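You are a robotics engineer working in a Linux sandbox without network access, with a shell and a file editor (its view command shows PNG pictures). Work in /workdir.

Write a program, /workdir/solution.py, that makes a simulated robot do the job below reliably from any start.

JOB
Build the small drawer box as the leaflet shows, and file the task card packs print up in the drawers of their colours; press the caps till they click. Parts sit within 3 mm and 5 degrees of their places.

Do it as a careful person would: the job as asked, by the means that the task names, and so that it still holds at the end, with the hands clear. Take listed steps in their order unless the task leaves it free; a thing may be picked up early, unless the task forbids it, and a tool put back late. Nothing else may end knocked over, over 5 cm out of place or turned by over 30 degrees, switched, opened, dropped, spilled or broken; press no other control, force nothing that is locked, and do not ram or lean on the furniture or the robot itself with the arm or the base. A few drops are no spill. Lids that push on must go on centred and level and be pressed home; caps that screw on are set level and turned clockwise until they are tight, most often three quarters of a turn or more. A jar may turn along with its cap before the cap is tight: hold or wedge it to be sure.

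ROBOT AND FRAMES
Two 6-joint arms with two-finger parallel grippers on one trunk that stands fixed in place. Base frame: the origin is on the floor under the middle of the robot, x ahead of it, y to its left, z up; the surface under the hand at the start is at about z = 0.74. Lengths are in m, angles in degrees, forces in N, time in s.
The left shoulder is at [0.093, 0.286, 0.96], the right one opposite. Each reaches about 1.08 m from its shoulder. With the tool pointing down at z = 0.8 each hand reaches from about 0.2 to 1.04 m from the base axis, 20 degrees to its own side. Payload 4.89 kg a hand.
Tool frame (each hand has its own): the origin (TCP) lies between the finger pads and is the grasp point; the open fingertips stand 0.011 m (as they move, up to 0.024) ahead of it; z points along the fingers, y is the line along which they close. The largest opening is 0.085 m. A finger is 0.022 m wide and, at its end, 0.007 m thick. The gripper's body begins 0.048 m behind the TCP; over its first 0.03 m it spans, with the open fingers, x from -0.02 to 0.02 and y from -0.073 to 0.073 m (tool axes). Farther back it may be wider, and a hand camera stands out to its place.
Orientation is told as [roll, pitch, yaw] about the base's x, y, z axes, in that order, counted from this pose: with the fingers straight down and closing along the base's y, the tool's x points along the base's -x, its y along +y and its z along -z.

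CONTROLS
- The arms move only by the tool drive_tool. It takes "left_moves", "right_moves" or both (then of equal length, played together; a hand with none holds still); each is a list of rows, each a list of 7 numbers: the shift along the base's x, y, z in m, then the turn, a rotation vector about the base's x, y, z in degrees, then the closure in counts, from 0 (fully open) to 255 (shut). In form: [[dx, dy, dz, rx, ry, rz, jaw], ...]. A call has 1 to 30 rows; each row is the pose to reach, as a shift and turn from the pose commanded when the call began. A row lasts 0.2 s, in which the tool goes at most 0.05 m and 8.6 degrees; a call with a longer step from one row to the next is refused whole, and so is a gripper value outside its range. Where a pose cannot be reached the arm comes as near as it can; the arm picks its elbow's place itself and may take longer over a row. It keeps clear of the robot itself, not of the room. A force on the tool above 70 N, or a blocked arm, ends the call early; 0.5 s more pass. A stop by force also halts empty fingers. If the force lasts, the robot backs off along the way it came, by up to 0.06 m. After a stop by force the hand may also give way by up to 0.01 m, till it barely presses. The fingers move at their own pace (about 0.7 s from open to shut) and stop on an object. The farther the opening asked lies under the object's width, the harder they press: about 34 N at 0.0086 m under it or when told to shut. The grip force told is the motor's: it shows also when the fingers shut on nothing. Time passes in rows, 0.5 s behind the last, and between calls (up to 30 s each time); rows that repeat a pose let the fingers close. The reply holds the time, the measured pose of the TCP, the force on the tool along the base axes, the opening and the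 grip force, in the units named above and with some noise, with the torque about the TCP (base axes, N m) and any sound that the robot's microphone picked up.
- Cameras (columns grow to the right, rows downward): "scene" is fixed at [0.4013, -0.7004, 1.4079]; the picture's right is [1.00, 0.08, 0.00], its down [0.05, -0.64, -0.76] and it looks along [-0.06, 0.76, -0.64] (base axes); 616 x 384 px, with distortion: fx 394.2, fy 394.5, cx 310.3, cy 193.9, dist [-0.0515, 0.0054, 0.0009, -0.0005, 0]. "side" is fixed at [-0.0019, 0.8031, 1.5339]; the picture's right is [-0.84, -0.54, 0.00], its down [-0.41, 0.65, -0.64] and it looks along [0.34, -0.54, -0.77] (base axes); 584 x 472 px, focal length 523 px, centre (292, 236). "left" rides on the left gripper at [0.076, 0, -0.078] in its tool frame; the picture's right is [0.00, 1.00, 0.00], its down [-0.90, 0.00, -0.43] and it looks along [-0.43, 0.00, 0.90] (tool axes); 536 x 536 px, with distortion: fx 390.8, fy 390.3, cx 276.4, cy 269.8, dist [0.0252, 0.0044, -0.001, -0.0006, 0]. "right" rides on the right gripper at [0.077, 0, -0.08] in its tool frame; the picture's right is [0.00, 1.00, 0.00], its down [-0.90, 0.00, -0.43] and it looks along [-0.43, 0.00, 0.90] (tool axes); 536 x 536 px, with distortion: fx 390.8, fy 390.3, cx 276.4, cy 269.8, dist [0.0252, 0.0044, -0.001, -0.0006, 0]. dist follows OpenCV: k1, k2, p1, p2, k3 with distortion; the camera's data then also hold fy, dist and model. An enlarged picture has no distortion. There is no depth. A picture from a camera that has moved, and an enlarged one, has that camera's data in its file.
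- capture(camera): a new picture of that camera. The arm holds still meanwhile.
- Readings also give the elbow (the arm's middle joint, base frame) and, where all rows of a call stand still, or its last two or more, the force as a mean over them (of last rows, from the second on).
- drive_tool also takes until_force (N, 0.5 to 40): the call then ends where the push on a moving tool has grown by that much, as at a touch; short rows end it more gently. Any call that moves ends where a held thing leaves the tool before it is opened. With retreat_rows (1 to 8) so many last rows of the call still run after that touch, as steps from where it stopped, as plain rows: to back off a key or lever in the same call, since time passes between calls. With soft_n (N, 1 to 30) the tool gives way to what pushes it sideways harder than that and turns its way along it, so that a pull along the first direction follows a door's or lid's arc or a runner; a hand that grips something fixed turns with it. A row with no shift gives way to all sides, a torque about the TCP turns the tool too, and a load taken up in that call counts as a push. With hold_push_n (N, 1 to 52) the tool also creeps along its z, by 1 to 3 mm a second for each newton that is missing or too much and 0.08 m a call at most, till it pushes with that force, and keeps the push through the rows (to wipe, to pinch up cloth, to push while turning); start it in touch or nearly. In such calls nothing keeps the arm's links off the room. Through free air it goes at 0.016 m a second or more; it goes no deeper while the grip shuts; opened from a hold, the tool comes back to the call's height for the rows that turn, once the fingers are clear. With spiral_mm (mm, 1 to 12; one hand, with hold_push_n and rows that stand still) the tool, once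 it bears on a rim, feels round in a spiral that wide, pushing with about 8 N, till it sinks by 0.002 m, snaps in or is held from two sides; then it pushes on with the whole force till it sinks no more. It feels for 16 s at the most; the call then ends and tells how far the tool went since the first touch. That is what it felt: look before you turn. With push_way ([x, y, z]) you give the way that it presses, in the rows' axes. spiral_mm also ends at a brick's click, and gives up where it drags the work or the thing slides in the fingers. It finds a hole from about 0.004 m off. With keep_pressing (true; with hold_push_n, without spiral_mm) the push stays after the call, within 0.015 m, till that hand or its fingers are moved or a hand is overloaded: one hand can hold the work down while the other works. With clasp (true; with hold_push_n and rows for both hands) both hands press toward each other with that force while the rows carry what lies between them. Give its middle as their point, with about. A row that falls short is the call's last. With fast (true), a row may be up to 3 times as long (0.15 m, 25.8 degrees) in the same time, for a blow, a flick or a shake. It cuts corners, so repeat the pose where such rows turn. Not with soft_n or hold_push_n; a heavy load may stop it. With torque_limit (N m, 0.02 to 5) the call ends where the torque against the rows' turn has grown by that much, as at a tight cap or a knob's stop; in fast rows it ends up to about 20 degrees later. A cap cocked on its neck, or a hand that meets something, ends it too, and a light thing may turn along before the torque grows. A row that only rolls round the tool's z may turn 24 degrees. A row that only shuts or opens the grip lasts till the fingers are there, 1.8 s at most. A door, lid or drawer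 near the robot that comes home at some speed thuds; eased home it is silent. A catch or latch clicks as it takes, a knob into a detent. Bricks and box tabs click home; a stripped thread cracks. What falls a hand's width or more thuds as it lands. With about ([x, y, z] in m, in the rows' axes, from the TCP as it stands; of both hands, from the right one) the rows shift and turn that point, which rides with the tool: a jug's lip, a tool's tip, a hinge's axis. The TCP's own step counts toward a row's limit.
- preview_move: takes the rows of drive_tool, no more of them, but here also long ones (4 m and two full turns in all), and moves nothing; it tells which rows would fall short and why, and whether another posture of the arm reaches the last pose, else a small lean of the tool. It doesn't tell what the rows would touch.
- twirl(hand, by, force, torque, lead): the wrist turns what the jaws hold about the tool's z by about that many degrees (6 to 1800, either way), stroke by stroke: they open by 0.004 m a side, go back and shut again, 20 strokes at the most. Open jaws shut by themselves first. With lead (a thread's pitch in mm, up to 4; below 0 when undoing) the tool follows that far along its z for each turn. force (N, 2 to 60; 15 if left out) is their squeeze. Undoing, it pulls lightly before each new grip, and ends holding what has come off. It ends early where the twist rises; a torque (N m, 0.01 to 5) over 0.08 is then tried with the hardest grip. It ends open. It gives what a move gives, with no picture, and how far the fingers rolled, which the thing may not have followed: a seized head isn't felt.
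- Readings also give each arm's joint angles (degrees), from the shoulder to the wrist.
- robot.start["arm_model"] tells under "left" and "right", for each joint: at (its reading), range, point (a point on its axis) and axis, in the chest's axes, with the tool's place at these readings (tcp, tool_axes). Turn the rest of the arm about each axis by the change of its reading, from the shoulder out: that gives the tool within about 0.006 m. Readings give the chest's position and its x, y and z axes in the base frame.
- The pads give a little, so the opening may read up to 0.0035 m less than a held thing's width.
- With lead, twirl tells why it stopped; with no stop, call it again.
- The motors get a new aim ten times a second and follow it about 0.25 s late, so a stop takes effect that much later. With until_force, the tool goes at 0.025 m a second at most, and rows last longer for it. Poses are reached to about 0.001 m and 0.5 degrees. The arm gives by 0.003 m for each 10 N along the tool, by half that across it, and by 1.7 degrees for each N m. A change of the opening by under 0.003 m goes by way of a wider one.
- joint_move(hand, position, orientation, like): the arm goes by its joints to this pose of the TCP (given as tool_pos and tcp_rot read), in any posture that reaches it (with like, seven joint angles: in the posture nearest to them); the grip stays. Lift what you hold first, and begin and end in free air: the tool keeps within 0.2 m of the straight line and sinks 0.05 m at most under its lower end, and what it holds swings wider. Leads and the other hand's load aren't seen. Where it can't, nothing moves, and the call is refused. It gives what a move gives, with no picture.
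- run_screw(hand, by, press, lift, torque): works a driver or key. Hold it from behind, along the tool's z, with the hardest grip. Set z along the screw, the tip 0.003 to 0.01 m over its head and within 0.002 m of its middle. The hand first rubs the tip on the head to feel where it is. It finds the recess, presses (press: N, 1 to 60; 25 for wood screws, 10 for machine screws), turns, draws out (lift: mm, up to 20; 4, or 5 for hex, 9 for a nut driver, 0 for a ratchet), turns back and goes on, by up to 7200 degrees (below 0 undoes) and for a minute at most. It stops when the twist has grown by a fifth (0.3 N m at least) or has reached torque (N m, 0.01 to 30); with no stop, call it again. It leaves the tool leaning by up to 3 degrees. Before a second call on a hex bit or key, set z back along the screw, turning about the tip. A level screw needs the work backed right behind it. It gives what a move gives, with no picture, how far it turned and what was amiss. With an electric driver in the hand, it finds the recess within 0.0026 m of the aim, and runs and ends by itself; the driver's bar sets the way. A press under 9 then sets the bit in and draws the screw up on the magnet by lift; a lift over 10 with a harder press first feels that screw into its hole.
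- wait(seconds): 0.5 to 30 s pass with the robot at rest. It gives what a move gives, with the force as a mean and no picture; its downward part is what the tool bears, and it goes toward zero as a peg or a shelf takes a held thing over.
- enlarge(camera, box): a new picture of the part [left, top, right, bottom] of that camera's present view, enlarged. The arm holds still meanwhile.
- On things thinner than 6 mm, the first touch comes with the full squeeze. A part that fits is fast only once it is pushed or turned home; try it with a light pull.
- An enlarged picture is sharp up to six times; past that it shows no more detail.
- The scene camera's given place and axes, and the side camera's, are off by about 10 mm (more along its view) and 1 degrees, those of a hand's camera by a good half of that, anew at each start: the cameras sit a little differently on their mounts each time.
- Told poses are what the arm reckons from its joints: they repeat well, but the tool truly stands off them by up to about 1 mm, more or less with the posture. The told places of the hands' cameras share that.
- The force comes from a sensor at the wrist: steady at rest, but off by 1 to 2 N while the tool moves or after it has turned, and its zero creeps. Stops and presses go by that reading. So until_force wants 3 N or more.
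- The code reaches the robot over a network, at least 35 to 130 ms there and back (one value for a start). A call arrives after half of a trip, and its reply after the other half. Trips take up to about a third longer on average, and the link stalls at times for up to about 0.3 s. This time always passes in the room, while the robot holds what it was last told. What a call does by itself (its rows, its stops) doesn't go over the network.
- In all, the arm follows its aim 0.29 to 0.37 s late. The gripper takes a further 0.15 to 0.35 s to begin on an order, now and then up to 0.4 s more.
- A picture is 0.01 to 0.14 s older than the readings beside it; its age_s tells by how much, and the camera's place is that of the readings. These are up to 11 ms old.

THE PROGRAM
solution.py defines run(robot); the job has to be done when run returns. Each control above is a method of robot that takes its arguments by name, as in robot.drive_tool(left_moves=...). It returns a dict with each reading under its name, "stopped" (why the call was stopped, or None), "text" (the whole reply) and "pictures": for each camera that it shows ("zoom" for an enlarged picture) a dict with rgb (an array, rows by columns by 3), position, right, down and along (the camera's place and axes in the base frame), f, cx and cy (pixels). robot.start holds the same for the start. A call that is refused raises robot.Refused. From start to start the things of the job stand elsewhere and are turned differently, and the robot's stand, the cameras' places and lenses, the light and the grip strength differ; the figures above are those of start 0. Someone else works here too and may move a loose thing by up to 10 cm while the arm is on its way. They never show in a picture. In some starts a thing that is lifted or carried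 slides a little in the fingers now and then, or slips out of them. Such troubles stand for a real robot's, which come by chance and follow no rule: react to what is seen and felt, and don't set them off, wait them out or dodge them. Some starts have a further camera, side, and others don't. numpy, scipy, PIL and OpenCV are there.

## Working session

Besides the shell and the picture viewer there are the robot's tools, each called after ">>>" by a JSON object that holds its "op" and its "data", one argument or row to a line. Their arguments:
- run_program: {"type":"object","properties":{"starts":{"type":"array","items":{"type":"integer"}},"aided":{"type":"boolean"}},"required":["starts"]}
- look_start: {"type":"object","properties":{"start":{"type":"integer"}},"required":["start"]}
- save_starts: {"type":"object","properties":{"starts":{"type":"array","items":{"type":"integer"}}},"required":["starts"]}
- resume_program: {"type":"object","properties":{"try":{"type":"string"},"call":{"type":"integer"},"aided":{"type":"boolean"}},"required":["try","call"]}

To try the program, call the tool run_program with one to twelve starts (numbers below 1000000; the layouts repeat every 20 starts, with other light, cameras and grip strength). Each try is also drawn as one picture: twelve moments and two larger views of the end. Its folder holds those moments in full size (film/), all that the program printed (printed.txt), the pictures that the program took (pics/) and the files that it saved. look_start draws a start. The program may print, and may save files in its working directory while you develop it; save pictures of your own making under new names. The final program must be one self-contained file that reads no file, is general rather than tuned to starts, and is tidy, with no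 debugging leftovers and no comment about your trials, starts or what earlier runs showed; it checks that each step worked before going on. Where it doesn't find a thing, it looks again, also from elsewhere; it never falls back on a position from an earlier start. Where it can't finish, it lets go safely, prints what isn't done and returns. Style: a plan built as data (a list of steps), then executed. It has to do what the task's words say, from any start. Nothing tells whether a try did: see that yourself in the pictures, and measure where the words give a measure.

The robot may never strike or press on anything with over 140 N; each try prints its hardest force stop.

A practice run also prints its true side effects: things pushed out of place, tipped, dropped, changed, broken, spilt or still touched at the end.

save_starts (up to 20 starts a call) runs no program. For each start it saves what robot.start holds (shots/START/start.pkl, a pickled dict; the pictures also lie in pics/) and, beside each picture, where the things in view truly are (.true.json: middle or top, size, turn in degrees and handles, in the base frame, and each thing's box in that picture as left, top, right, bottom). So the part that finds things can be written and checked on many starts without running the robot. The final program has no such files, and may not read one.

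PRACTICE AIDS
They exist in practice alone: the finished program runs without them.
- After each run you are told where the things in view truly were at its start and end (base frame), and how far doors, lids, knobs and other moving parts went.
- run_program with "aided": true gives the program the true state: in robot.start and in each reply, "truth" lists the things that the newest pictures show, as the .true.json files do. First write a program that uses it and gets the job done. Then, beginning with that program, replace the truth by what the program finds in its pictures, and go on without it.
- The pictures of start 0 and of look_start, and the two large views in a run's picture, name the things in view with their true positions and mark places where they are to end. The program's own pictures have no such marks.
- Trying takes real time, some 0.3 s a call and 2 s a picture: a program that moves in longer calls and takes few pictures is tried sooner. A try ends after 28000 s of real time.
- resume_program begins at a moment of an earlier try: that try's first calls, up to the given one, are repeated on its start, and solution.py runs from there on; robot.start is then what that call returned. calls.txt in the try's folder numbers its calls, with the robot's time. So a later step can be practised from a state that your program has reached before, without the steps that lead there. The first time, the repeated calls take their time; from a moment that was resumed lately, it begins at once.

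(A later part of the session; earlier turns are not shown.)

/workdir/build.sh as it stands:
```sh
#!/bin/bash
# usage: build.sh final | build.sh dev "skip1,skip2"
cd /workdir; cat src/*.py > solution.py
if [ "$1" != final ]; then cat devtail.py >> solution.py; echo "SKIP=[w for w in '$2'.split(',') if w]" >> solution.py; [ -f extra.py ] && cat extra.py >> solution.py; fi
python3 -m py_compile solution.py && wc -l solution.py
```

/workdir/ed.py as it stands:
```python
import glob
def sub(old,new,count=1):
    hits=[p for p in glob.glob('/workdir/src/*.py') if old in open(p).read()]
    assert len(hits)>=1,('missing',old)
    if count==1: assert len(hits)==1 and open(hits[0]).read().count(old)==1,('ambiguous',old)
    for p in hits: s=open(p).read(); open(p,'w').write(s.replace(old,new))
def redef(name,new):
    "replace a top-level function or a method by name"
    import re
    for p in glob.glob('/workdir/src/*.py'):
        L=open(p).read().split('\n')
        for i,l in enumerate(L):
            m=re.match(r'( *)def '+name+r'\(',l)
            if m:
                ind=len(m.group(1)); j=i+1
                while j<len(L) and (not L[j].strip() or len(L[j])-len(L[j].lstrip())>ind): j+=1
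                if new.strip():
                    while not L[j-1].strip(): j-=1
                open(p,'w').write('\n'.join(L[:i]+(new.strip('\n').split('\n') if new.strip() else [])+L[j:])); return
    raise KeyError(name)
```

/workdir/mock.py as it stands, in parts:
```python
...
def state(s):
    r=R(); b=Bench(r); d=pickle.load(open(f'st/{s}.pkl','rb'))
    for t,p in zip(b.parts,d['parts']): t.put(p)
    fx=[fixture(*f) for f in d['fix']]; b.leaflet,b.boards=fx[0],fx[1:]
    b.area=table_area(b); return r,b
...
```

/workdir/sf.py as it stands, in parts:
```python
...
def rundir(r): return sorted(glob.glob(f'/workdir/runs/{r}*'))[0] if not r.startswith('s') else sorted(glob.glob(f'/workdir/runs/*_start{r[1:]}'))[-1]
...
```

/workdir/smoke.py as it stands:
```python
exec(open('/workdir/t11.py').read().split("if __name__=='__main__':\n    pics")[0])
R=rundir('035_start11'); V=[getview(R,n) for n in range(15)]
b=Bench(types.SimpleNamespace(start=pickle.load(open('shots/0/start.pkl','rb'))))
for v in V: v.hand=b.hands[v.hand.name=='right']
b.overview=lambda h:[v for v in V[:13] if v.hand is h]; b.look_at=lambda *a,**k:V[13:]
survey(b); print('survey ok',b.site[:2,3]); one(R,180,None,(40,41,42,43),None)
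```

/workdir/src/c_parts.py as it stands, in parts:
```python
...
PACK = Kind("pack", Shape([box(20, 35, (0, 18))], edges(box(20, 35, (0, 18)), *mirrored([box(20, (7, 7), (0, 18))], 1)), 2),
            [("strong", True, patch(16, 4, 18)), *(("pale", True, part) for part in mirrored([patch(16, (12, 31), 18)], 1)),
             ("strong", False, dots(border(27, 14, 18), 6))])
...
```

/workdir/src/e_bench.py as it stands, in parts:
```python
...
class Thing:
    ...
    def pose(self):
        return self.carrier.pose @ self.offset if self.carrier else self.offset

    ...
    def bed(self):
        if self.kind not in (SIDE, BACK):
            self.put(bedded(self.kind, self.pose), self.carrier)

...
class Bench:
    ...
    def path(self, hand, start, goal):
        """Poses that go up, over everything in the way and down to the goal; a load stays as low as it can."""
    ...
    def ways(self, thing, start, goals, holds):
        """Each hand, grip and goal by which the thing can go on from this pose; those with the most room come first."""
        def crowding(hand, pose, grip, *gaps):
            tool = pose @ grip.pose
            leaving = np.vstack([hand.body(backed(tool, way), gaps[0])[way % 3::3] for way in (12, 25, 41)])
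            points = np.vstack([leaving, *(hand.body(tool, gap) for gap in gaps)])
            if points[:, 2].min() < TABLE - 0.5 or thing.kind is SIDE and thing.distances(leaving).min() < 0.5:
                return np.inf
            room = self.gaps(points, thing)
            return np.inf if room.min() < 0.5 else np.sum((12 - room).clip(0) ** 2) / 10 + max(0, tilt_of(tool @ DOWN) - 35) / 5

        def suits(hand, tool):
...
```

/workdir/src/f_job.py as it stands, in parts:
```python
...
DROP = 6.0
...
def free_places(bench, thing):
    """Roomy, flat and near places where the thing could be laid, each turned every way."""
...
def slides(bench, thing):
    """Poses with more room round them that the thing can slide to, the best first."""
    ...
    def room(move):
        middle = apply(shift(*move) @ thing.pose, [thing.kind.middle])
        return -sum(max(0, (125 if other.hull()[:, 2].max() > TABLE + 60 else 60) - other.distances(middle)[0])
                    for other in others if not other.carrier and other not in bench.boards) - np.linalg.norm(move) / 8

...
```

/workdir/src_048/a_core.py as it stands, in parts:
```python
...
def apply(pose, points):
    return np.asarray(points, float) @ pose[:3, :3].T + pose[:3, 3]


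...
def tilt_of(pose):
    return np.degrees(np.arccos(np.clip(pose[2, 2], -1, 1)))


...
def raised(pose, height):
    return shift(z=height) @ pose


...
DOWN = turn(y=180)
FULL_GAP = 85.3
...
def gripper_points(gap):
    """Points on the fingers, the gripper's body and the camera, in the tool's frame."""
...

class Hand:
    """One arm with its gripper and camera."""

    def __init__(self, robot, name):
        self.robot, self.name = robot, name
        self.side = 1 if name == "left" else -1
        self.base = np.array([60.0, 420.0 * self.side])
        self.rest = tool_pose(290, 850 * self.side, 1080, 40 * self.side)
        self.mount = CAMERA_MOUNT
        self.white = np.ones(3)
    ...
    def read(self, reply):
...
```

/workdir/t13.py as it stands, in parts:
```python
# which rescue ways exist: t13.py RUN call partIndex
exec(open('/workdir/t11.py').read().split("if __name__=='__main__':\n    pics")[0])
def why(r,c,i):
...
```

```bash
cd /workdir; cat > /tmp/e.py <<'E'
import sys; sys.path.insert(0,'/workdir')
from ed import *
sub('''class Hand:
''','''def near_stand(tool):
    """Whether the open gripper comes so near the robot's own stand that the arm is likely to refuse."""
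    return (apply(tool, gripper_points(round(FULL_GAP)))[:, ::2] < (163, 800)).all(axis=1).any()


class Hand:
''')
sub('''            return np.inf if room.min() < 0.5 else np.sum((12 - room).clip(0) ** 2) / 10 + max(0, tilt_of(tool @ DOWN) - 35) / 5
''','''            if room.min() < 0.5:
                return np.inf
            return np.sum((12 - room).clip(0) ** 2) / 10 + max(0, tilt_of(tool @ DOWN) - 35) / 5 + 50 * near_stand(tool)
''')
E
python3 /tmp/e.py; cat > t23.py <<'E'
exec(open('/workdir/t13.py').read().split("if __name__=='__main__':\n    for a")[0])
b=state(rundir('050_start571'),500)
t=b.parts[12]; t.bed()
P=[raised(p,DROP) for p in free_places(b,t)]
for holds in (PACK.grips,PACK.all_grips):
  print()
  for h,g,goal in itertools.islice(b.ways(t,t.pose,P,holds),0,40,6):
    p=t.pose@g.pose; print(h.name,np.round(p[:3,3]),g.width,round(tilt_of(p@DOWN)),near_stand(p))
print(len(slides(b,t)))
E
python3 t23.py
awk '/^STEP set cap 3/{c=1} /^STEP set cap 4/{c=0} c' runs/050_start577/log.txt | grep -a "STEP\|FAIL\|TRACED\|draw_box\|sweep\|PREV\|take" | sed 's/stopped in row \([0-9]*\).*the  /STOP\1/' | cut -c1-150
echo; grep -a "id cap\|FAIL find\|STEP stand" runs/050_start578/log.txt | head -24 | cut -c1-140
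echo; grep -a -B8 "FAIL stand" runs/050_start579/log.txt | sed 's/stopped in row \([0-9]*\).*the  /STOP\1/' | cut -c1-150;  grep -a -A12 "FAIL stand" runs/050_start579/log.txt | grep -av route | cut -c1-150
```

```text
right [223. -93. 766.] 70 5 False
right [223. -93. 766.] 70 5 False
left [223. -93. 766.] 70 5 False
left [220. -94. 765.] 70 9 False
right [227. -91. 766.] 70 17 False
right [227. -91. 766.] 70 17 False
right [219. -94. 771.] 40 9 True

right [223. -93. 766.] 70 5 False
right [223. -93. 766.] 70 5 False
right [235. -87. 770.] 70.0 22 False
left [223. -93. 766.] 70 5 False
left [220. -94. 765.] 70 9 False
right [227. -91. 766.] 70 17 False
right [227. -91. 767.] 70.0 22 False
0
STEP set cap 3 on its pin t=1865 cpu=130 call=785
    #789 draw_box_forward l [590.   72.4 923.1] F[ 1.8 -0.3  1.3] g56.4    
    #790 draw_box_forward l [589.8  72.  812.1] F[-0.1 -0.3  0. ] g56.4 {'until_force': 8}   
    #791 draw_box_forward l [564.7  72.3 813.4] F[-0.1 -0.2 -0.2] g56.4 {'until_force': 12} stopped in row 9 (left hand): the force on the tool change
    #792 draw_box_forward l [581.5  72.5 811.8] F[-0.2 -0.2 -0.3] g56.4    
  fit541 sweep frame x1 s=0.94 n=506 d=[ 0.1 -3.2  0.  -0.   0.  -0. ] at [493.6  72.3 739.9]
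  FAIL set cap 3 on its pin : Setback('the cap is out of reach') ['set_cap:2050', 'fetch:1696', 'lay_aside:1684', 'lose:1465']
STEP find what has moved t=1947 cpu=163 call=800
  TRACED cap True at [609.7  61.2 747.3] tilt 0 truth []
STEP set cap 3 on its pin t=1966 cpu=166 call=812
    #816 draw_box_forward l [571.3  72.2 922.7] F[-0.1  0.2  0. ] g56.4    
    #817 draw_box_forward l [571.8  72.  812. ] F[ 0.1 -0.4  0.3] g56.4 {'until_force': 8}   
    #818 draw_box_forward l [528.4  72.5 814.1] F[-0.4  0.1 -0.2] g56.4 {'until_force': 12} STOP14 
    #819 draw_box_forward l [544.6  71.6 812. ] F[ 0.   0.2 -0.8] g56.4    
  fit557 sweep frame x1 s=0.91 n=488 d=[ 0.  -2.7  0.3 -0.1  0.  -0.2] at [457.8  72.4 740.3]
  FAIL set cap 3 on its pin : Setback('the cap is out of reach') ['set_cap:2050', 'fetch:1696', 'lay_aside:1684', 'lose:1465']
STEP find what has moved t=2057 cpu=200 call=827
  TRACED cap True at [609.7  61.1 747.7] tilt 0 truth []
STEP set cap 3 on its pin t=2074 cpu=203 call=839
    #848 take l [610.   61.7 768.1] F[-0.3  0.1 -0.5] g15.5    

  fit75 spot id cap s=0.93 n=348 d=[ 0.3  0.4  3.  -0.5 -0.1 -0. ] at [559.2 447.2 746. ] tilt 1
  fit90 spot id cap s=0.94 n=77 d=[-1.1 -2.3 -1.2 -0.1  0.1 -0. ] at [469.3 646.5 741.8] tilt 0
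  fit105 spot id cap s=0.91 n=357 d=[ 0.   0.6  3.4  0.1 -0.5 -0. ] at [546.  355.1 746.4] tilt 0
  fit133 spot id cap s=0.83 n=107 d=[  0.8 -11.8   4.3 -69.8 -56.8  -0. ] at [369.9 498.3 747.3] tilt 90
  fit140 spot id cap s=0.81 n=266 d=[ -1.2 -10.1   1.6 -86.2  27.6  -0. ] at [ 722.4 -469.9  744.6] tilt 91
  fit161 spot id cap s=0.73 n=196 d=[  6.5   4.6   0.7  70.2 -56.    0. ] at [ 723.4 -469.6  743.7] tilt 90
  fit169 spot id cap s=0.68 n=50 d=[ 5.3  2.7  4.3 83.4 33.9  0. ] at [ 914.2 -585.9  747.3] tilt 90
  fit188 spot id cap s=0.64 n=47 d=[-7.   4.3  5.6 66.8 60.2 -0. ] at [ 152.2 -564.3  748.6] tilt 90
  fit205 spot id cap s=0.76 n=68 d=[  5.2  -4.3   5.9 -39.7 -80.8   0. ] at [150.5 559.2 748.9] tilt 90
  fit215 spot id cap s=0.88 n=78 d=[  5.6   5.   10.   68.  -83.1  -0. ] at [370.1 485.7 747. ] tilt 90
  fit238 spot id cap s=0.80 n=133 d=[ -1.8  -0.8  14.   35.4 169.7   0. ] at [ 721.8 -455.8  745.8] tilt 90
  fit240 spot id cap s=0.73 n=130 d=[-0.1  0.7 -1.6  4.   0.1 -0. ] at [ 723.  -468.   744.2] tilt 93
  fit255 spot id cap s=0.52 n=93 d=[-2.3  1.9  5.  29.  -0.6  0. ] at [147.4 555.1 746.1] tilt 78
  fit280 spot id cap s=0.37 n=48 d=[  4.5   1.3  16.1 -62.4 156.1  -0. ] at [ 922.7 -571.5  746.7] tilt 90
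  fit299 spot id cap s=0.36 n=51 d=[  -6.1   -3.6   12.6  109.1 -121.3   -0. ] at [ 148.3 -550.4  750. ] tilt 90
  FAIL find the parts : Setback('a cap is not to be seen') ['survey:1811']
  fit300 spot id cap s=0.91 n=82 d=[ 2.  -1.2 -1.2 -0.2 -0.1 -0. ] at [757.9 644.5 741.8] tilt 0
  fit320 spot id cap s=0.79 n=124 d=[ 10.2   1.7   3.5  -5.4 -90.1   0. ] at [ 721.4 -468.3  746.5] tilt 90
  fit341 spot id cap s=0.75 n=132 d=[ 1.3  5.9  2.7 89.7  5.4  0. ] at [ 722.9 -467.8  745.7] tilt 90
STEP stand the frame with its front to the robot t=526 cpu=81 call=153
  fit604 close_look id cap s=0.95 n=84 d=[ 0.4  0.   0.1  0.2 -0.1  0. ] at [558.7 447.2 746.1] tilt 0
  fit628 close_look id cap s=0.99 n=87 d=[ 0.4 -0.8  0.4 -0.1  0.   0. ] at [468.4 646.7 740.4] tilt 0
  fit653 close_look id cap s=0.98 n=86 d=[ 0.   0.2  0.3  0.1 -0.  -0. ] at [546.  355.3 746.3] tilt 0
  fit678 close_look id cap s=0.99 n=86 d=[ 0.3 -0.4  0.5 -0.1  0.   0. ] at [758.1 644.9 740.5] tilt 0

  fit334 measure frame v[24] s=0.46 n=169 d=[ 2.3  7.9  4.2  2.8 -0.9 -0.2] at [483.7 -35.5 760.3]
  fit335 measure frame v[24] s=0.39 n=135 d=[ 3.1 15.7  1.1  5.4 -1.2 -0.4] at [468.  -36.2 751.8]
    #95 lay_down r [464.2 -93.  908.2] F[-0.3 -0.1 -5. ] g10.4    
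    #96 lay_down r [464.  -93.  887.3] F[-0.6  0.  -2.5] g10.4 {'until_force': 5} STOP11
    #97 release r [464.  -93.  887.3] F[-0.3  0.1  0.3] g24.5    
    #98 rise r [464.7 -93.7 952.7] F[-0.6 -0.1 -0.5] g24.5    
    #99 rise r [464.6 -93.6 952.7] F[-0.3 -0.3 -0.5] g85.3    
  fit336 close_look frame v[25] s=0.41 n=331 d=[ 0.  -2.8 -1.  -0.3 -0.   0.4] at [505.7 -34.1 739. ]
  FAIL stand the frame with its front to the robot : Setback('the frame does not lie where it was put') ['stand_frame:1837', 'lay_down:1613', 'lose:14
  FAIL stand the frame with its front to the robot : Setback('the frame does not lie where it was put') ['stand_frame:1837', 'lay_down:1613', 'lose:14
STEP find what has moved t=442 cpu=74 call=100
  fit338 spot id frame s=0.87 n=3727 d=[  -0.7   12.3   -3.7    0.     0.1 -175.7] at [493.9 -33.7 739.3] tilt 0
  fit339 spot id frame s=0.18 n=184 d=[-9.1  5.3  2.4  0.8  0.2  2.2] at [ 567.8 -291.9  745.4] tilt 1
STEP stand the frame with its front to the robot t=466 cpu=77 call=112
  fit341 close_look frame v[30] s=0.97 n=617 d=[ 0.2  0.1 -0.8 -0.1  0.   0.1] at [494.1 -33.9 739.2]
    #117 approach r [538.5 -93.1 941.8] F[0.1 0.1 0.3] g34.6    
    #118 approach r [538.  -92.2 930.7] F[0.1 0.1 0.3] g34.6 {'until_force': 10}   
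```

```bash
cd /workdir; cat harness.py; for d in runs/0[34]*; do if grep -aq "KROWS\|SCEN" $d/solution.py; then if grep -aq "DROP.*back\|slide in the back panel: some" $d/log.txt $d/printed.txt; then echo "$d: $(grep -a 'TRACED back' $d/log.txt | head -1 | cut -c1-70) | $(tail -1 $d/printed.txt | cut -c1-70)"; fi; fi; done
```

```text
_rng=None; _drops=Counter(); _arm=[None]
_lift=lift
def lift(bench,hand):
    _lift(bench,hand); t=hand.load
    if _drops[t]<DROPS.get(t.kind.name,0) and tilt_of(t.pose)<10: _drops[t]+=1; _arm[0]=t
_drive=Hand.drive
def _dr(self,poses,**o):
    poses=list(poses)
    if self.load is not None and self.load is _arm[0]:
        _arm[0]=None; k=min(int(_rng.integers(*KROWS.get(self.load.kind.name,(3,12)))),len(poses))
        P=[]
        for p in poses[:k]: P+=between(P[-1] if P else self.pose,p,49.5,8.5)
        rows=self.rows(P); R=list(rows.values())[0]; self.set_gap(min(self.gap+14,85))
        for r in R[-2:]: r[6]=self.jaw
        log(f'  DROP {self.load.name} row {k}/{len(poses)}')
        self.read(self.robot.drive_tool(**rows)); self.jaw=255; self.read(self.robot.drive_tool(**self.rows([self.pose])))
        raise Setback('dropped by the harness')
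    _drive(self,poses,**o)
Hand.drive=_dr
TRIES=6; _gone=set(); _fa=Bench.find_again; _miss=Counter()
def _find(self,thing):
    _miss[thing]+=1
    if _miss[thing]>2: thing.lost=False; _gone.add(thing); log('  FAIL GIVEUP',thing.name); return
    _fa(self,thing); _miss[thing]=0
Bench.find_again=_find
_mp2=make_plan
def make_plan(bench):
    return [Step(s.text,s.action,(lambda s:lambda b,*a: bool(a) and a[0] in _gone or s.done(b,*a))(s),s.arguments,min(s.patience,4) if s.arguments else np.inf) for s in _mp2(bench)]
_run2=run
def run(robot):
    global _rng,SKIP,DROPS
    _rng=np.random.default_rng(int(abs(sum(robot.start['left_tool_pos']))*1e4)+SEED); log('CWD',os.getcwd())
    SKIP,DROPS=SCEN[int(os.getcwd().split('start')[-1])%len(SCEN)]; _run2(robot)
runs/037_start8:   TRACED back panel True at [723.1  35.  781.1] tilt 91 truth [([0.722 | Not done: stand the frame with its front to the robot; slide in the ba
runs/046_start500:   TRACED back panel True at [427.7 -70.  801.3] tilt 30 truth [([0.427 | The box is built and the packs are filed.
runs/046_start502:   TRACED back panel True at [462.7 -80.9 830. ] tilt 48 truth [([0.463 | Not done: slide in the back panel.
runs/046_start514:   TRACED back panel True at [ 539.6 -197.5  798.5] tilt 34 truth [([0. | Not done: slide in the right side panel.
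runs/046_start516:   TRACED back panel True at [570.3   2.7 805.9] tilt 14 truth [([0.571 | Not done: slide in the right side panel; slide in the left side panel.
runs/047_start501:   TRACED back panel True at [ 536.8 -120.6  795.2] tilt 32 truth [([0. | The box is built and the packs are filed.
runs/047_start510:   TRACED back panel True at [648.9 145.1 796.3] tilt 90 truth [([0.649 | The box is built and the packs are filed.
```

```bash
cd /workdir; (echo "SEED=7; KROWS={'back panel':(2,14),'top plate':(3,16)}"; echo "SCEN=[(['drawer','pack','cap'],{'back panel':1,'top plate':1})]"; cat harness.py) > extra.py; ./build.sh dev ""; : > extra.py; python3 smoke.py; python3 mock.py 5 | tail -1
```

```text
2309 solution.py
survey ok [454.03  24.94]
035_start11 180 side panel True 4s err [   1. -180.   -0.] tilt 18 0.47/1787 c15 e12 | 0.87/1785 c1 e1
5 1 ['pink pack'] [517.58  95.66] rows 3900 cpu 24
```

>>> {"op": "run_program", "data": {
  "starts": [580,582,583,585,586,588,589,593,594,597],
  "aided": true
}}

```text
start 580: the program ran to its end; ended at 967 s after 538 calls; force stops 0; side effects: none; picture: runs/052_start580/film.png
truly, at the start (base frame, m): drawer box frame middle [0.466, 0.11, 0.818], turned -79.0 degrees; side panel middle [0.485, -0.024, 0.81], turned -90.0 degrees; side panel middle [0.485, -0.104, 0.81], turned -90.0 degrees; back panel middle [0.485, -0.062, 0.81], turned -90.0 degrees; green card drawer middle [0.459, 0.341, 0.76], turned -52.0 degrees; green task card pack middle [0.36, -0.317, 0.752], turned -93.0 degrees; green task card pack middle [0.317, -0.106, 0.755], turned -67.0 degrees; yellow card drawer middle [0.26, 0.545, 0.76], turned 12.0 degrees; yellow task card pack middle [0.275, -0.031, 0.755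], turned -92.0 degrees; yellow task card pack middle [0.37, -0.259, 0.755], turned -88.0 degrees; pink card drawer middle [0.416, 0.48, 0.76], turned -90.0 degrees; pink task card pack middle [0.248, -0.242, 0.755], turned -159.0 degrees; pink task card pack middle [0.295, 0.045, 0.752], turned 127.0 degrees; blue card drawer middle [0.289, 0.359, 0.76], turned 86.0 degrees; blue task card pack middle [0.243, 0.19, 0.749], turned 143.0 degrees; blue task card pack middle [0.37, -0.183, 0.755], turned -88.0 degrees
truly, at the end (base frame, m): drawer box frame middle [0.444, 0.11, 0.818], turned -90.0 degrees; side panel middle [0.444, 0.164, 0.816], turned -90.0 degrees; side panel middle [0.444, 0.056, 0.816], turned 90.0 degrees; back panel middle [0.561, 0.106, 0.777], turned 178.0 degrees; green card drawer middle [0.459, 0.341, 0.76], turned -52.0 degrees; green task card pack middle [0.36, -0.317, 0.752], turned -93.0 degrees; green task card pack middle [0.317, -0.106, 0.755], turned -67.0 degrees; yellow card drawer middle [0.26, 0.545, 0.76], turned 12.0 degrees; yellow task card pack middle [0.275, -0.031, 0.755], turned -92.0 degrees; yellow task card pack middle [0.37, -0.259, 0.755], turned -88.0 degrees; pink card drawer middle [0.416, 0.48, 0.76], turned -90.0 degrees; pink task card pack middle [0.248, -0.242, 0.755], turned -159.0 degrees; pink task card pack middle [0.641, -0.136, 0.749], turned 37.0 degrees; blue card drawer middle [0.289, 0.359, 0.76], turned 86.0 degrees; blue task card pack middle [0.243, 0.19, 0.749], turned 143.0 degrees; blue task card pack middle [0.37, -0.183, 0.755], turned -88.0 degrees
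While trying to stand the frame with its front to the robot: the cap does not sit in the fingers as it should.
While trying to slide in the back panel: dropped by the harness.
While trying to slide in the back panel: the back panel is not where it was seen.
While trying to slide in the back panel: something slipped out of the right hand.
While trying to slide in the back panel: the back panel is out of reach.
While trying to slide in the back panel: the back panel is out of reach.
While trying to slide in the back panel: the back panel is out of reach.
While trying to slide in the back panel: the back panel is out of reach.
While trying to set the top plate on the pins: dropped by the harness.
Not done: slide in the back panel.

start 582: the program ran to its end; ended at 551 s after 348 calls; force stops 0; side effects: none; picture: runs/052_start582/film.png
truly, at the start (base frame, m): drawer box frame middle [0.472, 0.088, 0.818], turned -77.0 degrees; side panel middle [0.485, -0.074, 0.81], turned -90.0 degrees; side panel middle [0.485, -0.154, 0.81], turned -90.0 degrees; back panel middle [0.485, -0.112, 0.81], turned -90.0 degrees; green card drawer middle [0.416, 0.28, 0.76], turned -90.0 degrees; green task card pack middle [0.266, 0.073, 0.749], turned 122.0 degrees; green task card pack middle [0.524, -0.25, 0.755], turned 38.0 degrees; yellow card drawer middle [0.455, 0.476, 0.76], turned 94.0 degrees; yellow task card pack middle [0.302, -0.012, 0.749], turned 77.0 degrees; yellow task card pack middle [0.232, -0.434, 0.749], turned 150.0 degrees; pink card drawer middle [0.663, 0.432, 0.754], turned 174.0 degrees; pink task card pack middle [0.211, -0.274, 0.753], turned 11.0 degrees; pink task card pack middle [0.271, -0.075, 0.755], turned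 -87.0 degrees; blue card drawer middle [0.271, 0.237, 0.76], turned -19.0 degrees; blue task card pack middle [0.266, -0.193, 0.755], turned 83.0 degrees; blue task card pack middle [0.423, -0.239, 0.755], turned -79.0 degrees
truly, at the end (base frame, m): drawer box frame middle [0.49, 0.098, 0.818], turned -90.0 degrees; side panel middle [0.49, 0.044, 0.816], turned 90.0 degrees; side panel middle [0.49, 0.153, 0.816], turned -90.0 degrees; back panel middle [0.537, 0.098, 0.816], turned 0.0 degrees; green card drawer middle [0.416, 0.28, 0.76], turned -90.0 degrees; green task card pack middle [0.266, 0.073, 0.749], turned 122.0 degrees; yellow card drawer middle [0.455, 0.476, 0.76], turned 94.0 degrees; yellow task card pack middle [0.302, -0.012, 0.749], turned 77.0 degrees; yellow task card pack middle [0.232, -0.434, 0.749], turned 150.0 degrees; pink card drawer middle [0.663, 0.432, 0.754], turned 174.0 degrees; pink task card pack middle [0.271, -0.075, 0.755], turned -87.0 degrees; blue card drawer middle [0.271, 0.237, 0.76], turned -19.0 degrees; blue task card pack middle [0.266, -0.193, 0.755], turned 83.0 degrees; blue task card pack middle [0.423, -0.239, 0.755], turned -79.0 degrees; box top middle [0.49, 0.098, 0.896], turned -90.0 degrees; corner cap middle [0.551, 0.538, 0.747], turned -179.0 degrees
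While trying to slide in the back panel: dropped by the harness.
While trying to slide in the back panel: something slipped out of the right hand.
While trying to slide in the left side panel: the side panel is not where it was seen.
While trying to set the top plate on the pins: dropped by the harness.
The box is built and the packs are filed.

start 583: the program ran to its end; ended at 1814 s after 843 calls; force stops 0; side effects: file admin cards0 on the floor; picture: runs/052_start583/film.png
truly, at the start (base frame, m): drawer box frame middle [0.508, 0.185, 0.818], turned -108.0 degrees; side panel middle [0.585, 0.026, 0.81], turned -90.0 degrees; side panel middle [0.585, -0.054, 0.81], turned -90.0 degrees; back panel middle [0.585, -0.012, 0.81], turned -90.0 degrees; green card drawer middle [0.684, 0.568, 0.757], turned 84.0 degrees; green task card pack middle [0.35, -0.135, 0.755], turned 102.0 degrees; green task card pack middle [0.375, 0.133, 0.749], turned 91.0 degrees; yellow card drawer middle [0.373, 0.578, 0.76], turned 143.0 degrees; yellow task card pack middle [0.32, 0.041, 0.754], turned 69.0 degrees; yellow task card pack middle [0.422, -0.298, 0.749], turned 106.0 degrees; pink card drawer middle [0.533, 0.577, 0.76], turned 52.0 degrees; pink task card pack middle [0.32, -0.21, 0.754], turned -1.0 degrees; pink task card pack middle [0.481, -0.083, 0.755], turned -11.0 degrees; blue card drawer middle [0.441, 0.359, 0.76], turned 21.0 degrees; blue task card pack middle [0.367, 0.207, 0.749], turned 59.0 degrees; blue task card pack middle [0.469, -0.209, 0.755], turned 61.0 degrees
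truly, at the end (base frame, m): drawer box frame middle [0.604, 0.194, 0.818], turned -90.0 degrees; side panel middle [0.604, 0.14, 0.816], turned 90.0 degrees; side panel middle [0.452, 0.052, 0.752], turned -160.0 degrees; back panel middle [0.467, -0.036, 0.766], turned 174.0 degrees; green card drawer middle [0.684, 0.568, 0.757], turned 84.0 degrees; green task card pack middle [0.338, -0.099, 0.755], turned 108.0 degrees; green task card pack middle [0.375, 0.133, 0.749], turned 91.0 degrees; yellow card drawer middle [0.373, 0.578, 0.76], turned 143.0 degrees; yellow task card pack middle [0.254, 0.119, 0.009], turned 114.0 degrees; yellow task card pack middle [0.422, -0.298, 0.749], turned 106.0 degrees; pink card drawer middle [0.533, 0.577, 0.76], turned 52.0 degrees; pink task card pack middle [0.312, -0.18, 0.753], turned 7.0 degrees; pink task card pack middle [0.459, -0.036, 0.755], turned -8.0 degrees; blue card drawer middle [0.441, 0.359, 0.76], turned 21.0 degrees; blue task card pack middle [0.367, 0.207, 0.749], turned 59.0 degrees; blue task card pack middle [0.463, -0.161, 0.755], turned 66.0 degrees
While trying to slide in the back panel: dropped by the harness.
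While trying to slide in the back panel: the back panel sticks in its grooves.
While trying to slide in the back panel: the back panel is out of reach.
While trying to slide in the right side panel: the side panel is out of reach.
While trying to slide in the right side panel: the side panel is out of reach.
While trying to slide in the left side panel: the side panel is out of reach.
While trying to slide in the left side panel: the side panel is not where it was seen.
While trying to slide in the left side panel: the side panel is out of reach.
While trying to find what has moved: the side panel is not to be seen.
While trying to find what has moved: the side panel is not to be seen.
While trying to slide in the back panel: the back panel is out of reach.
While trying to slide in the back panel: the right hand finds no way.
While trying to slide in the back panel: the right hand finds no way.
While trying to slide in the back panel: the back panel is not where it was seen.
While trying to set the top plate on the pins: dropped by the harness.
Not done: slide in the back panel.

start 585: the program ran to its end; ended at 497 s after 294 calls; force stops 0; side effects: none; picture: runs/052_start585/film.png
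truly, at the start (base frame, m): drawer box frame middle [0.438, 0.086, 0.818], turned -53.0 degrees; side panel middle [0.527, -0.071, 0.81], turned -86.0 degrees; side panel middle [0.533, -0.151, 0.81], turned -86.0 degrees; back panel middle [0.53, -0.109, 0.81], turned -86.0 degrees; green card drawer middle [0.466, 0.28, 0.76], turned -90.0 degrees; green task card pack middle [0.436, -0.18, 0.755], turned -148.0 degrees; green task card pack middle [0.287, 0.046, 0.749], turned -129.0 degrees; yellow card drawer middle [0.32, 0.425, 0.76], turned -173.0 degrees; yellow task card pack middle [0.348, -0.079, 0.755], turned 41.0 degrees; yellow task card pack middle [0.45, -0.309, 0.755], turned -170.0 degrees; pink card drawer middle [0.466, 0.43, 0.76], turned -90.0 degrees; pink task card pack middle [0.363, -0.27, 0.755], turned 110.0 degrees; pink task card pack middle [0.595, 0.052, 0.749], turned 3.0 degrees; blue card drawer middle [0.341, 0.28, 0.76], turned -90.0 degrees; blue task card pack middle [0.258, -0.216, 0.752], turned 11.0 degrees; blue task card pack middle [0.372, -0.389, 0.752], turned 63.0 degrees
truly, at the end (base frame, m): drawer box frame middle [0.517, 0.097, 0.818], turned -90.0 degrees; side panel middle [0.517, 0.151, 0.816], turned -90.0 degrees; side panel middle [0.518, 0.043, 0.816], turned 90.0 degrees; back panel middle [0.565, 0.097, 0.816], turned -180.0 degrees; green card drawer middle [0.466, 0.28, 0.76], turned -90.0 degrees; green task card pack middle [0.436, -0.18, 0.755], turned -148.0 degrees; green task card pack middle [0.287, 0.046, 0.749], turned -129.0 degrees; yellow card drawer middle [0.32, 0.425, 0.76], turned -173.0 degrees; yellow task card pack middle [0.348, -0.079, 0.755], turned 41.0 degrees;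 yellow task card pack middle [0.45, -0.309, 0.755], turned -170.0 degrees; pink card drawer middle [0.466, 0.43, 0.76], turned -90.0 degrees; pink task card pack middle [0.363, -0.27, 0.755], turned 110.0 degrees; pink task card pack middle [0.725, 0.374, 0.749], turned 93.0 degrees; blue card drawer middle [0.341, 0.28, 0.76], turned -90.0 degrees; blue task card pack middle [0.258, -0.216, 0.752], turned 11.0 degrees; blue task card pack middle [0.372, -0.389, 0.752], turned 63.0 degrees
While trying to slide in the back panel: dropped by the harness.
While trying to set the top plate on the pins: dropped by the harness.
The box is built and the packs are filed.

start 586: the program ran to its end; ended at 884 s after 488 calls; force stops 0; side effects: none; picture: runs/052_start586/film.png
truly, at the start (base frame, m): drawer box frame middle [0.484, 0.114, 0.818], turned 106.0 degrees; side panel middle [0.535, -0.024, 0.81], turned -90.0 degrees; side panel middle [0.535, -0.104, 0.81], turned -90.0 degrees; back panel middle [0.535, -0.062, 0.81], turned -90.0 degrees; green card drawer middle [0.604, 0.462, 0.759], turned -77.0 degrees; green task card pack middle [0.291, -0.199, 0.755], turned -49.0 degrees; green task card pack middle [0.443, -0.135, 0.755], turned 90.0 degrees; yellow card drawer middle [0.338, 0.562, 0.76], turned -92.0 degrees; yellow task card pack middle [0.339, -0.103, 0.755], turned -172.0 degrees; yellow task card pack middle [0.426, -0.35, 0.749], turned -178.0 degrees; pink card drawer middle [0.466, 0.48, 0.76], turned -90.0 degrees; pink task card pack middle [0.311, -0.296, 0.755], turned 27.0 degrees; pink task card pack middle [0.311, 0.105, 0.749], turned -36.0 degrees; blue card drawer middle [0.321, 0.409, 0.76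], turned -67.0 degrees; blue task card pack middle [0.276, -0.103, 0.755], turned 7.0 degrees; blue task card pack middle [0.431, -0.217, 0.755], turned 161.0 degrees
truly, at the end (base frame, m): drawer box frame middle [0.543, 0.143, 0.818], turned -90.0 degrees; side panel middle [0.543, 0.198, 0.816], turned -90.0 degrees; side panel middle [0.544, 0.089, 0.816], turned 90.0 degrees; back panel middle [0.445, -0.046, 0.748], turned -79.0 degrees; green card drawer middle [0.604, 0.462, 0.759], turned -77.0 degrees; green task card pack middle [0.287, -0.223, 0.755], turned -51.0 degrees; green task card pack middle [0.441, -0.164, 0.755], turned 88.0 degrees; yellow card drawer middle [0.338, 0.562, 0.76], turned -92.0 degrees; yellow task card pack middle [0.338, -0.129, 0.755], turned -174.0 degrees; yellow task card pack middle [0.422, -0.365, 0.749], turned 178.0 degrees; pink card drawer middle [0.466, 0.48, 0.76], turned -90.0 degrees; pink task card pack middle [0.303, -0.321, 0.755], turned 24.0 degrees; pink task card pack middle [0.311, 0.105, 0.749], turned -36.0 degrees; blue card drawer middle [0.321, 0.409, 0.76], turned -67.0 degrees; blue task card pack middle [0.275, -0.127, 0.755], turned 5.0 degrees; blue task card pack middle [0.426, -0.246, 0.755], turned 159.0 degrees
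While trying to stand the frame with its front to the robot: the frame is not where it was seen.
While trying to slide in the back panel: dropped by the harness.
While trying to slide in the back panel: the back panel is not where it was seen.
While trying to slide in the back panel: the back panel is not where it was seen.
While trying to slide in the right side panel: the side panel is not where it was seen.
While trying to slide in the left side panel: the side panel is not where it was seen.
While trying to slide in the back panel: the back panel is not where it was seen.
While trying to slide in the back panel: the back panel is out of reach.
While trying to slide in the back panel: the back panel is out of reach.
While trying to slide in the back panel: the back panel is out of reach.
While trying to set the top plate on the pins: the top plate is not where it was seen.
While trying to set the top plate on the pins: dropped by the harness.
Not done: slide in the back panel.

start 588: the program ran to its end; ended at 517 s after 305 calls; force stops 0; side effects: none; picture: runs/052_start588/film.png
truly, at the start (base frame, m): drawer box frame middle [0.631, 0.156, 0.818], turned 84.0 degrees; side panel middle [0.635, 0.026, 0.81], turned -90.0 degrees; side panel middle [0.635, -0.054, 0.81], turned -90.0 degrees; back panel middle [0.635, -0.012, 0.81], turned -90.0 degrees; green card drawer middle [0.566, 0.38, 0.76], turned -90.0 degrees; green task card pack middle [0.379, -0.063, 0.755], turned -84.0 degrees; green task card pack middle [0.463, 0.145, 0.749], turned 32.0 degrees; yellow card drawer middle [0.433, 0.579, 0.76], turned -113.0 degrees; yellow task card pack middle [0.483, -0.215, 0.755], turned 92.0 degrees; yellow task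 card pack middle [0.531, -0.054, 0.755], turned 100.0 degrees; pink card drawer middle [0.566, 0.53, 0.76], turned -90.0 degrees; pink task card pack middle [0.423, -0.341, 0.749], turned 87.0 degrees; pink task card pack middle [0.675, -0.106, 0.755], turned -107.0 degrees; blue card drawer middle [0.393, 0.426, 0.76], turned -101.0 degrees; blue task card pack middle [0.547, -0.319, 0.749], turned -81.0 degrees; blue task card pack middle [0.52, -0.133, 0.755], turned -88.0 degrees
truly, at the end (base frame, m): drawer box frame middle [0.551, 0.176, 0.818], turned -91.0 degrees; side panel middle [0.552, 0.23, 0.816], turned -91.0 degrees; side panel middle [0.551, 0.122, 0.816], turned 90.0 degrees; back panel middle [0.599, 0.176, 0.816], turned -1.0 degrees; green card drawer middle [0.566, 0.38, 0.76], turned -90.0 degrees; green task card pack middle [0.379, -0.063, 0.755], turned -84.0 degrees; green task card pack middle [0.484, 0.018, 0.755], turned 78.0 degrees; yellow card drawer middle [0.433, 0.579, 0.76], turned -113.0 degrees; yellow task card pack middle [0.483, -0.215, 0.755], turned 92.0 degrees; yellow task card pack middle [0.531, -0.054, 0.755], turned 100.0 degrees; pink card drawer middle [0.566, 0.53, 0.76], turned -90.0 degrees; pink task card pack middle [0.423, -0.341, 0.749], turned 87.0 degrees; pink task card pack middle [0.675, -0.106, 0.755], turned -107.0 degrees; blue card drawer middle [0.393, 0.426, 0.76], turned -101.0 degrees; blue task card pack middle [0.547, -0.319, 0.749], turned -81.0 degrees; blue task card pack middle [0.52, -0.133, 0.755], turned -88.0 degrees
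While trying to slide in the back panel: dropped by the harness.
While trying to set the top plate on the pins: dropped by the harness.
The box is built and the packs are filed.

start 589: the program ran to its end; ended at 1190 s after 512 calls; force stops 0; side effects: none; picture: runs/052_start589/film.png
truly, at the start (base frame, m): drawer box frame middle [0.575, 0.025, 0.818], turned 3.0 degrees; side panel middle [0.585, -0.124, 0.81], turned -90.0 degrees; side panel middle [0.585, -0.204, 0.81], turned -90.0 degrees; back panel middle [0.585, -0.162, 0.81], turned -90.0 degrees; green card drawer middle [0.573, 0.176, 0.76], turned 154.0 degrees; green task card pack middle [0.388, -0.058, 0.752], turned 11.0 degrees; green task card pack middle [0.47, -0.22, 0.755], turned -132.0 degrees; yellow card drawer middle [0.391, 0.38, 0.76], turned -90.0 degrees; yellow task card pack middle [0.322, -0.142, 0.755], turned -74.0 degrees; yellow task card pack middle [0.434, -0.426, 0.752], turned 115.0 degrees; pink card drawer middle [0.516, 0.38, 0.76], turned -90.0 degrees; pink task card pack middle [0.348, -0.314, 0.755], turned -116.0 degrees; pink task card pack middle [0.47, -0.131, 0.755], turned -88.0 degrees; blue card drawer middle [0.359, 0.176, 0.76], turned -172.0 degrees; blue task card pack middle [0.45, -0.333, 0.755], turned 85.0 degrees; blue task card pack middle [0.753, -0.232, 0.749], turned -150.0 degrees
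truly, at the end (base frame, m): drawer box frame middle [0.495, 0.026, 0.818], turned -90.0 degrees; side panel middle [0.585, -0.121, 0.811], turned -90.0 degrees; side panel middle [0.495, 0.08, 0.816], turned -90.0 degrees; back panel middle [0.477, -0.141, 0.766], turned 51.0 degrees; green card drawer middle [0.573, 0.176, 0.76], turned 154.0 degrees; green task card pack middle [0.364, -0.221, 0.755], turned -79.0 degrees; green task card pack middle [0.47, -0.22, 0.755], turned -132.0 degrees; yellow card drawer middle [0.391, 0.38, 0.76], turned -90.0 degrees; yellow task card pack middle [0.322, -0.142, 0.755], turned -74.0 degrees; yellow task card pack middle [0.434, -0.426, 0.752], turned 115.0 degrees; pink card drawer middle [0.516, 0.38, 0.76], turned -90.0 degrees; pink task card pack middle [0.348, -0.314, 0.755], turned -116.0 degrees; pink task card pack middle [0.47, -0.131, 0.755], turned -88.0 degrees; blue card drawer middle [0.359, 0.176, 0.76], turned -172.0 degrees; blue task card pack middle [0.45, -0.333, 0.755], turned 85.0 degrees; blue task card pack middle [0.753, -0.232, 0.749], turned -150.0 degrees
While trying to slide in the back panel: dropped by the harness.
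While trying to find what has moved: the back panel is not to be seen.
While trying to find what has moved: the back panel is not to be seen.
While trying to slide in the right side panel: the side panel is out of reach.
While trying to slide in the right side panel: the side panel is out of reach.
While trying to slide in the right side panel: the side panel is out of reach.
While trying to slide in the right side panel: the side panel is out of reach.
While trying to slide in the right side panel: the side panel is out of reach.
While trying to slide in the right side panel: the side panel is out of reach.
While trying to slide in the right side panel: the side panel is out of reach.
While trying to set the top plate on the pins: dropped by the harness.
Not done: slide in the right side panel.

start 593: the program ran to its end; ended at 500 s after 305 calls; force stops 0; side effects: none; picture: runs/052_start593/film.png
truly, at the start (base frame, m): drawer box frame middle [0.528, 0.155, 0.818], turned -96.0 degrees; side panel middle [0.535, -0.024, 0.81], turned -90.0 degrees; side panel middle [0.535, -0.104, 0.81], turned -90.0 degrees; back panel middle [0.535, -0.062, 0.81], turned -90.0 degrees; green card drawer middle [0.483, 0.328, 0.76], turned -89.0 degrees; green task card pack middle [0.423, 0.027, 0.752], turned 93.0 degrees; green task card pack middle [0.281, -0.314, 0.753], turned 98.0 degrees; yellow card drawer middle [0.307, 0.552, 0.76], turned -34.0 degrees; yellow task card pack middle [0.332, 0.022, 0.753], turned -75.0 degrees; yellow task card pack middle [0.303, -0.097, 0.755], turned 132.0 degrees; pink card drawer middle [0.625, 0.415, 0.758], turned -87.0 degrees; pink task card pack middle [0.309, -0.228, 0.755], turned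 90.0 degrees; pink task card pack middle [0.396, 0.126, 0.749], turned 27.0 degrees; blue card drawer middle [0.341, 0.347, 0.76], turned -17.0 degrees; blue task card pack middle [0.485, -0.381, 0.749], turned -106.0 degrees; blue task card pack middle [0.42, -0.183, 0.755], turned -88.0 degrees
truly, at the end (base frame, m): drawer box frame middle [0.482, 0.145, 0.818], turned -90.0 degrees; side panel middle [0.482, 0.2, 0.816], turned -90.0 degrees; side panel middle [0.483, 0.091, 0.816], turned 90.0 degrees; back panel middle [0.53, 0.146, 0.816], turned 0.0 degrees; green card drawer middle [0.483, 0.328, 0.76], turned -89.0 degrees; green task card pack middle [0.423, 0.027, 0.752], turned 93.0 degrees; green task card pack middle [0.281, -0.314, 0.753], turned 98.0 degrees; yellow card drawer middle [0.307, 0.552, 0.76], turned -34.0 degrees; yellow task card pack middle [0.332, 0.022, 0.753], turned -75.0 degrees; yellow task card pack middle [0.303, -0.097, 0.755], turned 132.0 degrees; pink card drawer middle [0.625, 0.415, 0.758], turned -87.0 degrees; pink task card pack middle [0.309, -0.228, 0.755], turned 90.0 degrees; pink task card pack middle [0.474, 0.495, 0.755], turned 117.0 degrees; blue card drawer middle [0.341, 0.347, 0.76], turned -17.0 degrees; blue task card pack middle [0.485, -0.381, 0.749], turned -106.0 degrees; blue task card pack middle [0.42, -0.183, 0.755], turned -88.0 degrees
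While trying to slide in the back panel: dropped by the harness.
While trying to set the top plate on the pins: dropped by the harness.
The box is built and the packs are filed.

start 594: the program ran to its end; ended at 438 s after 280 calls; force stops 0; side effects: none; picture: runs/052_start594/film.png
truly, at the start (base frame, m): drawer box frame middle [0.508, -0.006, 0.818], turned -77.0 degrees; side panel middle [0.532, -0.155, 0.81], turned -89.0 degrees; side panel middle [0.535, -0.235, 0.81], turned -89.0 degrees; back panel middle [0.533, -0.193, 0.81], turned -89.0 degrees; green card drawer middle [0.469, 0.191, 0.76], turned 101.0 degrees; green task card pack middle [0.439, -0.515, 0.749], turned 2.0 degrees; green task card pack middle [0.368, -0.008, 0.749], turned 147.0 degrees; yellow card drawer middle [0.291, 0.328, 0.76], turned 89.0 degrees; yellow task card pack middle [0.439, -0.268, 0.755], turned 138.0 degrees; yellow task card pack middle [0.312, -0.281, 0.755], turned 64.0 degrees; pink card drawer middle [0.466, 0.33, 0.76], turned -90.0 degrees; pink task card pack middle [0.351, -0.502, 0.749], turned 107.0 degrees; pink task card pack middle [0.319, -0.102, 0.752], turned -103.0 degrees; blue card drawer middle [0.341, 0.18, 0.76], turned -90.0 degrees; blue task card pack middle [0.287, -0.398, 0.755], turned -174.0 degrees; blue task card pack middle [0.39, -0.379, 0.755], turned -37.0 degrees
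truly, at the end (base frame, m): drawer box frame middle [0.488, 0.005, 0.818], turned -90.0 degrees; side panel middle [0.487, 0.059, 0.816], turned -90.0 degrees; side panel middle [0.488, -0.05, 0.816], turned 90.0 degrees; back panel middle [0.536, 0.005, 0.816], turned 0.0 degrees; green card drawer middle [0.469, 0.191, 0.76], turned 101.0 degrees; green task card pack middle [0.439, -0.515, 0.749], turned 2.0 degrees; green task card pack middle [0.346, -0.204, 0.755], turned 102.0 degrees; yellow card drawer middle [0.291, 0.328, 0.76], turned 89.0 degrees; yellow task card pack middle [0.439, -0.268, 0.755], turned 138.0 degrees; yellow task card pack middle [0.312, -0.281, 0.755], turned 64.0 degrees; pink card drawer middle [0.466, 0.33, 0.76], turned -90.0 degrees; pink task card pack middle [0.351, -0.502, 0.749], turned 107.0 degrees; pink task card pack middle [0.319, -0.102, 0.752], turned -103.0 degrees; blue card drawer middle [0.341, 0.18, 0.76], turned -90.0 degrees; blue task card pack middle [0.287, -0.398, 0.755], turned -174.0 degrees; blue task card pack middle [0.39, -0.379, 0.755], turned -37.0 degrees
While trying to slide in the back panel: dropped by the harness.
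While trying to set the top plate on the pins: dropped by the harness.
The box is built and the packs are filed.

start 597: the program ran to its end; ended at 512 s after 311 calls; force stops 0; side effects: none; picture: runs/052_start597/film.png
truly, at the start (base frame, m): drawer box frame middle [0.514, 0.05, 0.818], turned -87.0 degrees; side panel middle [0.535, -0.074, 0.81], turned -90.0 degrees; side panel middle [0.535, -0.154, 0.81], turned -90.0 degrees; back panel middle [0.535, -0.112, 0.81], turned -90.0 degrees; green card drawer middle [0.482, 0.277, 0.76], turned -89.0 degrees; green task card pack middle [0.286, -0.25, 0.755], turned 173.0 degrees; green task card pack middle [0.42, -0.157, 0.755], turned -88.0 degrees; yellow card drawer middle [0.319, 0.371, 0.76], turned 9.0 degrees; yellow task card pack middle [0.3, 0.013, 0.749], turned -61.0 degrees; yellow task card pack middle [0.42, -0.309, 0.755], turned -88.0 degrees; pink card drawer middle [0.479, 0.427, 0.76], turned -89.0 degrees; pink task card pack middle [0.409, -0.419, 0.749], turned 29.0 degrees; pink task card pack middle [0.278, -0.159, 0.755], turned 114.0 degrees; blue card drawer middle [0.346, 0.204, 0.76], turned 113.0 degrees; blue task card pack middle [0.318, -0.354, 0.754], turned 28.0 degrees; blue task card pack middle [0.377, -0.245, 0.755], turned -106.0 degrees
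truly, at the end (base frame, m): drawer box frame middle [0.512, 0.071, 0.818], turned -90.0 degrees; side panel middle [0.512, 0.017, 0.816], turned 90.0 degrees; side panel middle [0.512, 0.125, 0.816], turned -90.0 degrees; back panel middle [0.56, 0.071, 0.816], turned 0.0 degrees; green card drawer middle [0.482, 0.277, 0.76], turned -89.0 degrees; green task card pack middle [0.286, -0.25, 0.755], turned 173.0 degrees; green task card pack middle [0.42, -0.157, 0.755], turned -88.0 degrees; yellow card drawer middle [0.319, 0.371, 0.76], turned 9.0 degrees; yellow task card pack middle [0.37, -0.078, 0.755], turned -61.0 degrees; yellow task card pack middle [0.42, -0.309, 0.755], turned -88.0 degrees; pink card drawer middle [0.479, 0.427, 0.76], turned -89.0 degrees; pink task card pack middle [0.409, -0.419, 0.749], turned 29.0 degrees; pink task card pack middle [0.278, -0.159, 0.755], turned 114.0 degrees; blue card drawer middle [0.346, 0.204, 0.76], turned 113.0 degrees; blue task card pack middle [0.318, -0.354, 0.754], turned 28.0 degrees; blue task card pack middle [0.377, -0.245, 0.755], turned -106.0 degrees
While trying to slide in the back panel: dropped by the harness.
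While trying to set the top plate on the pins: dropped by the harness.
The box is built and the packs are filed.
```

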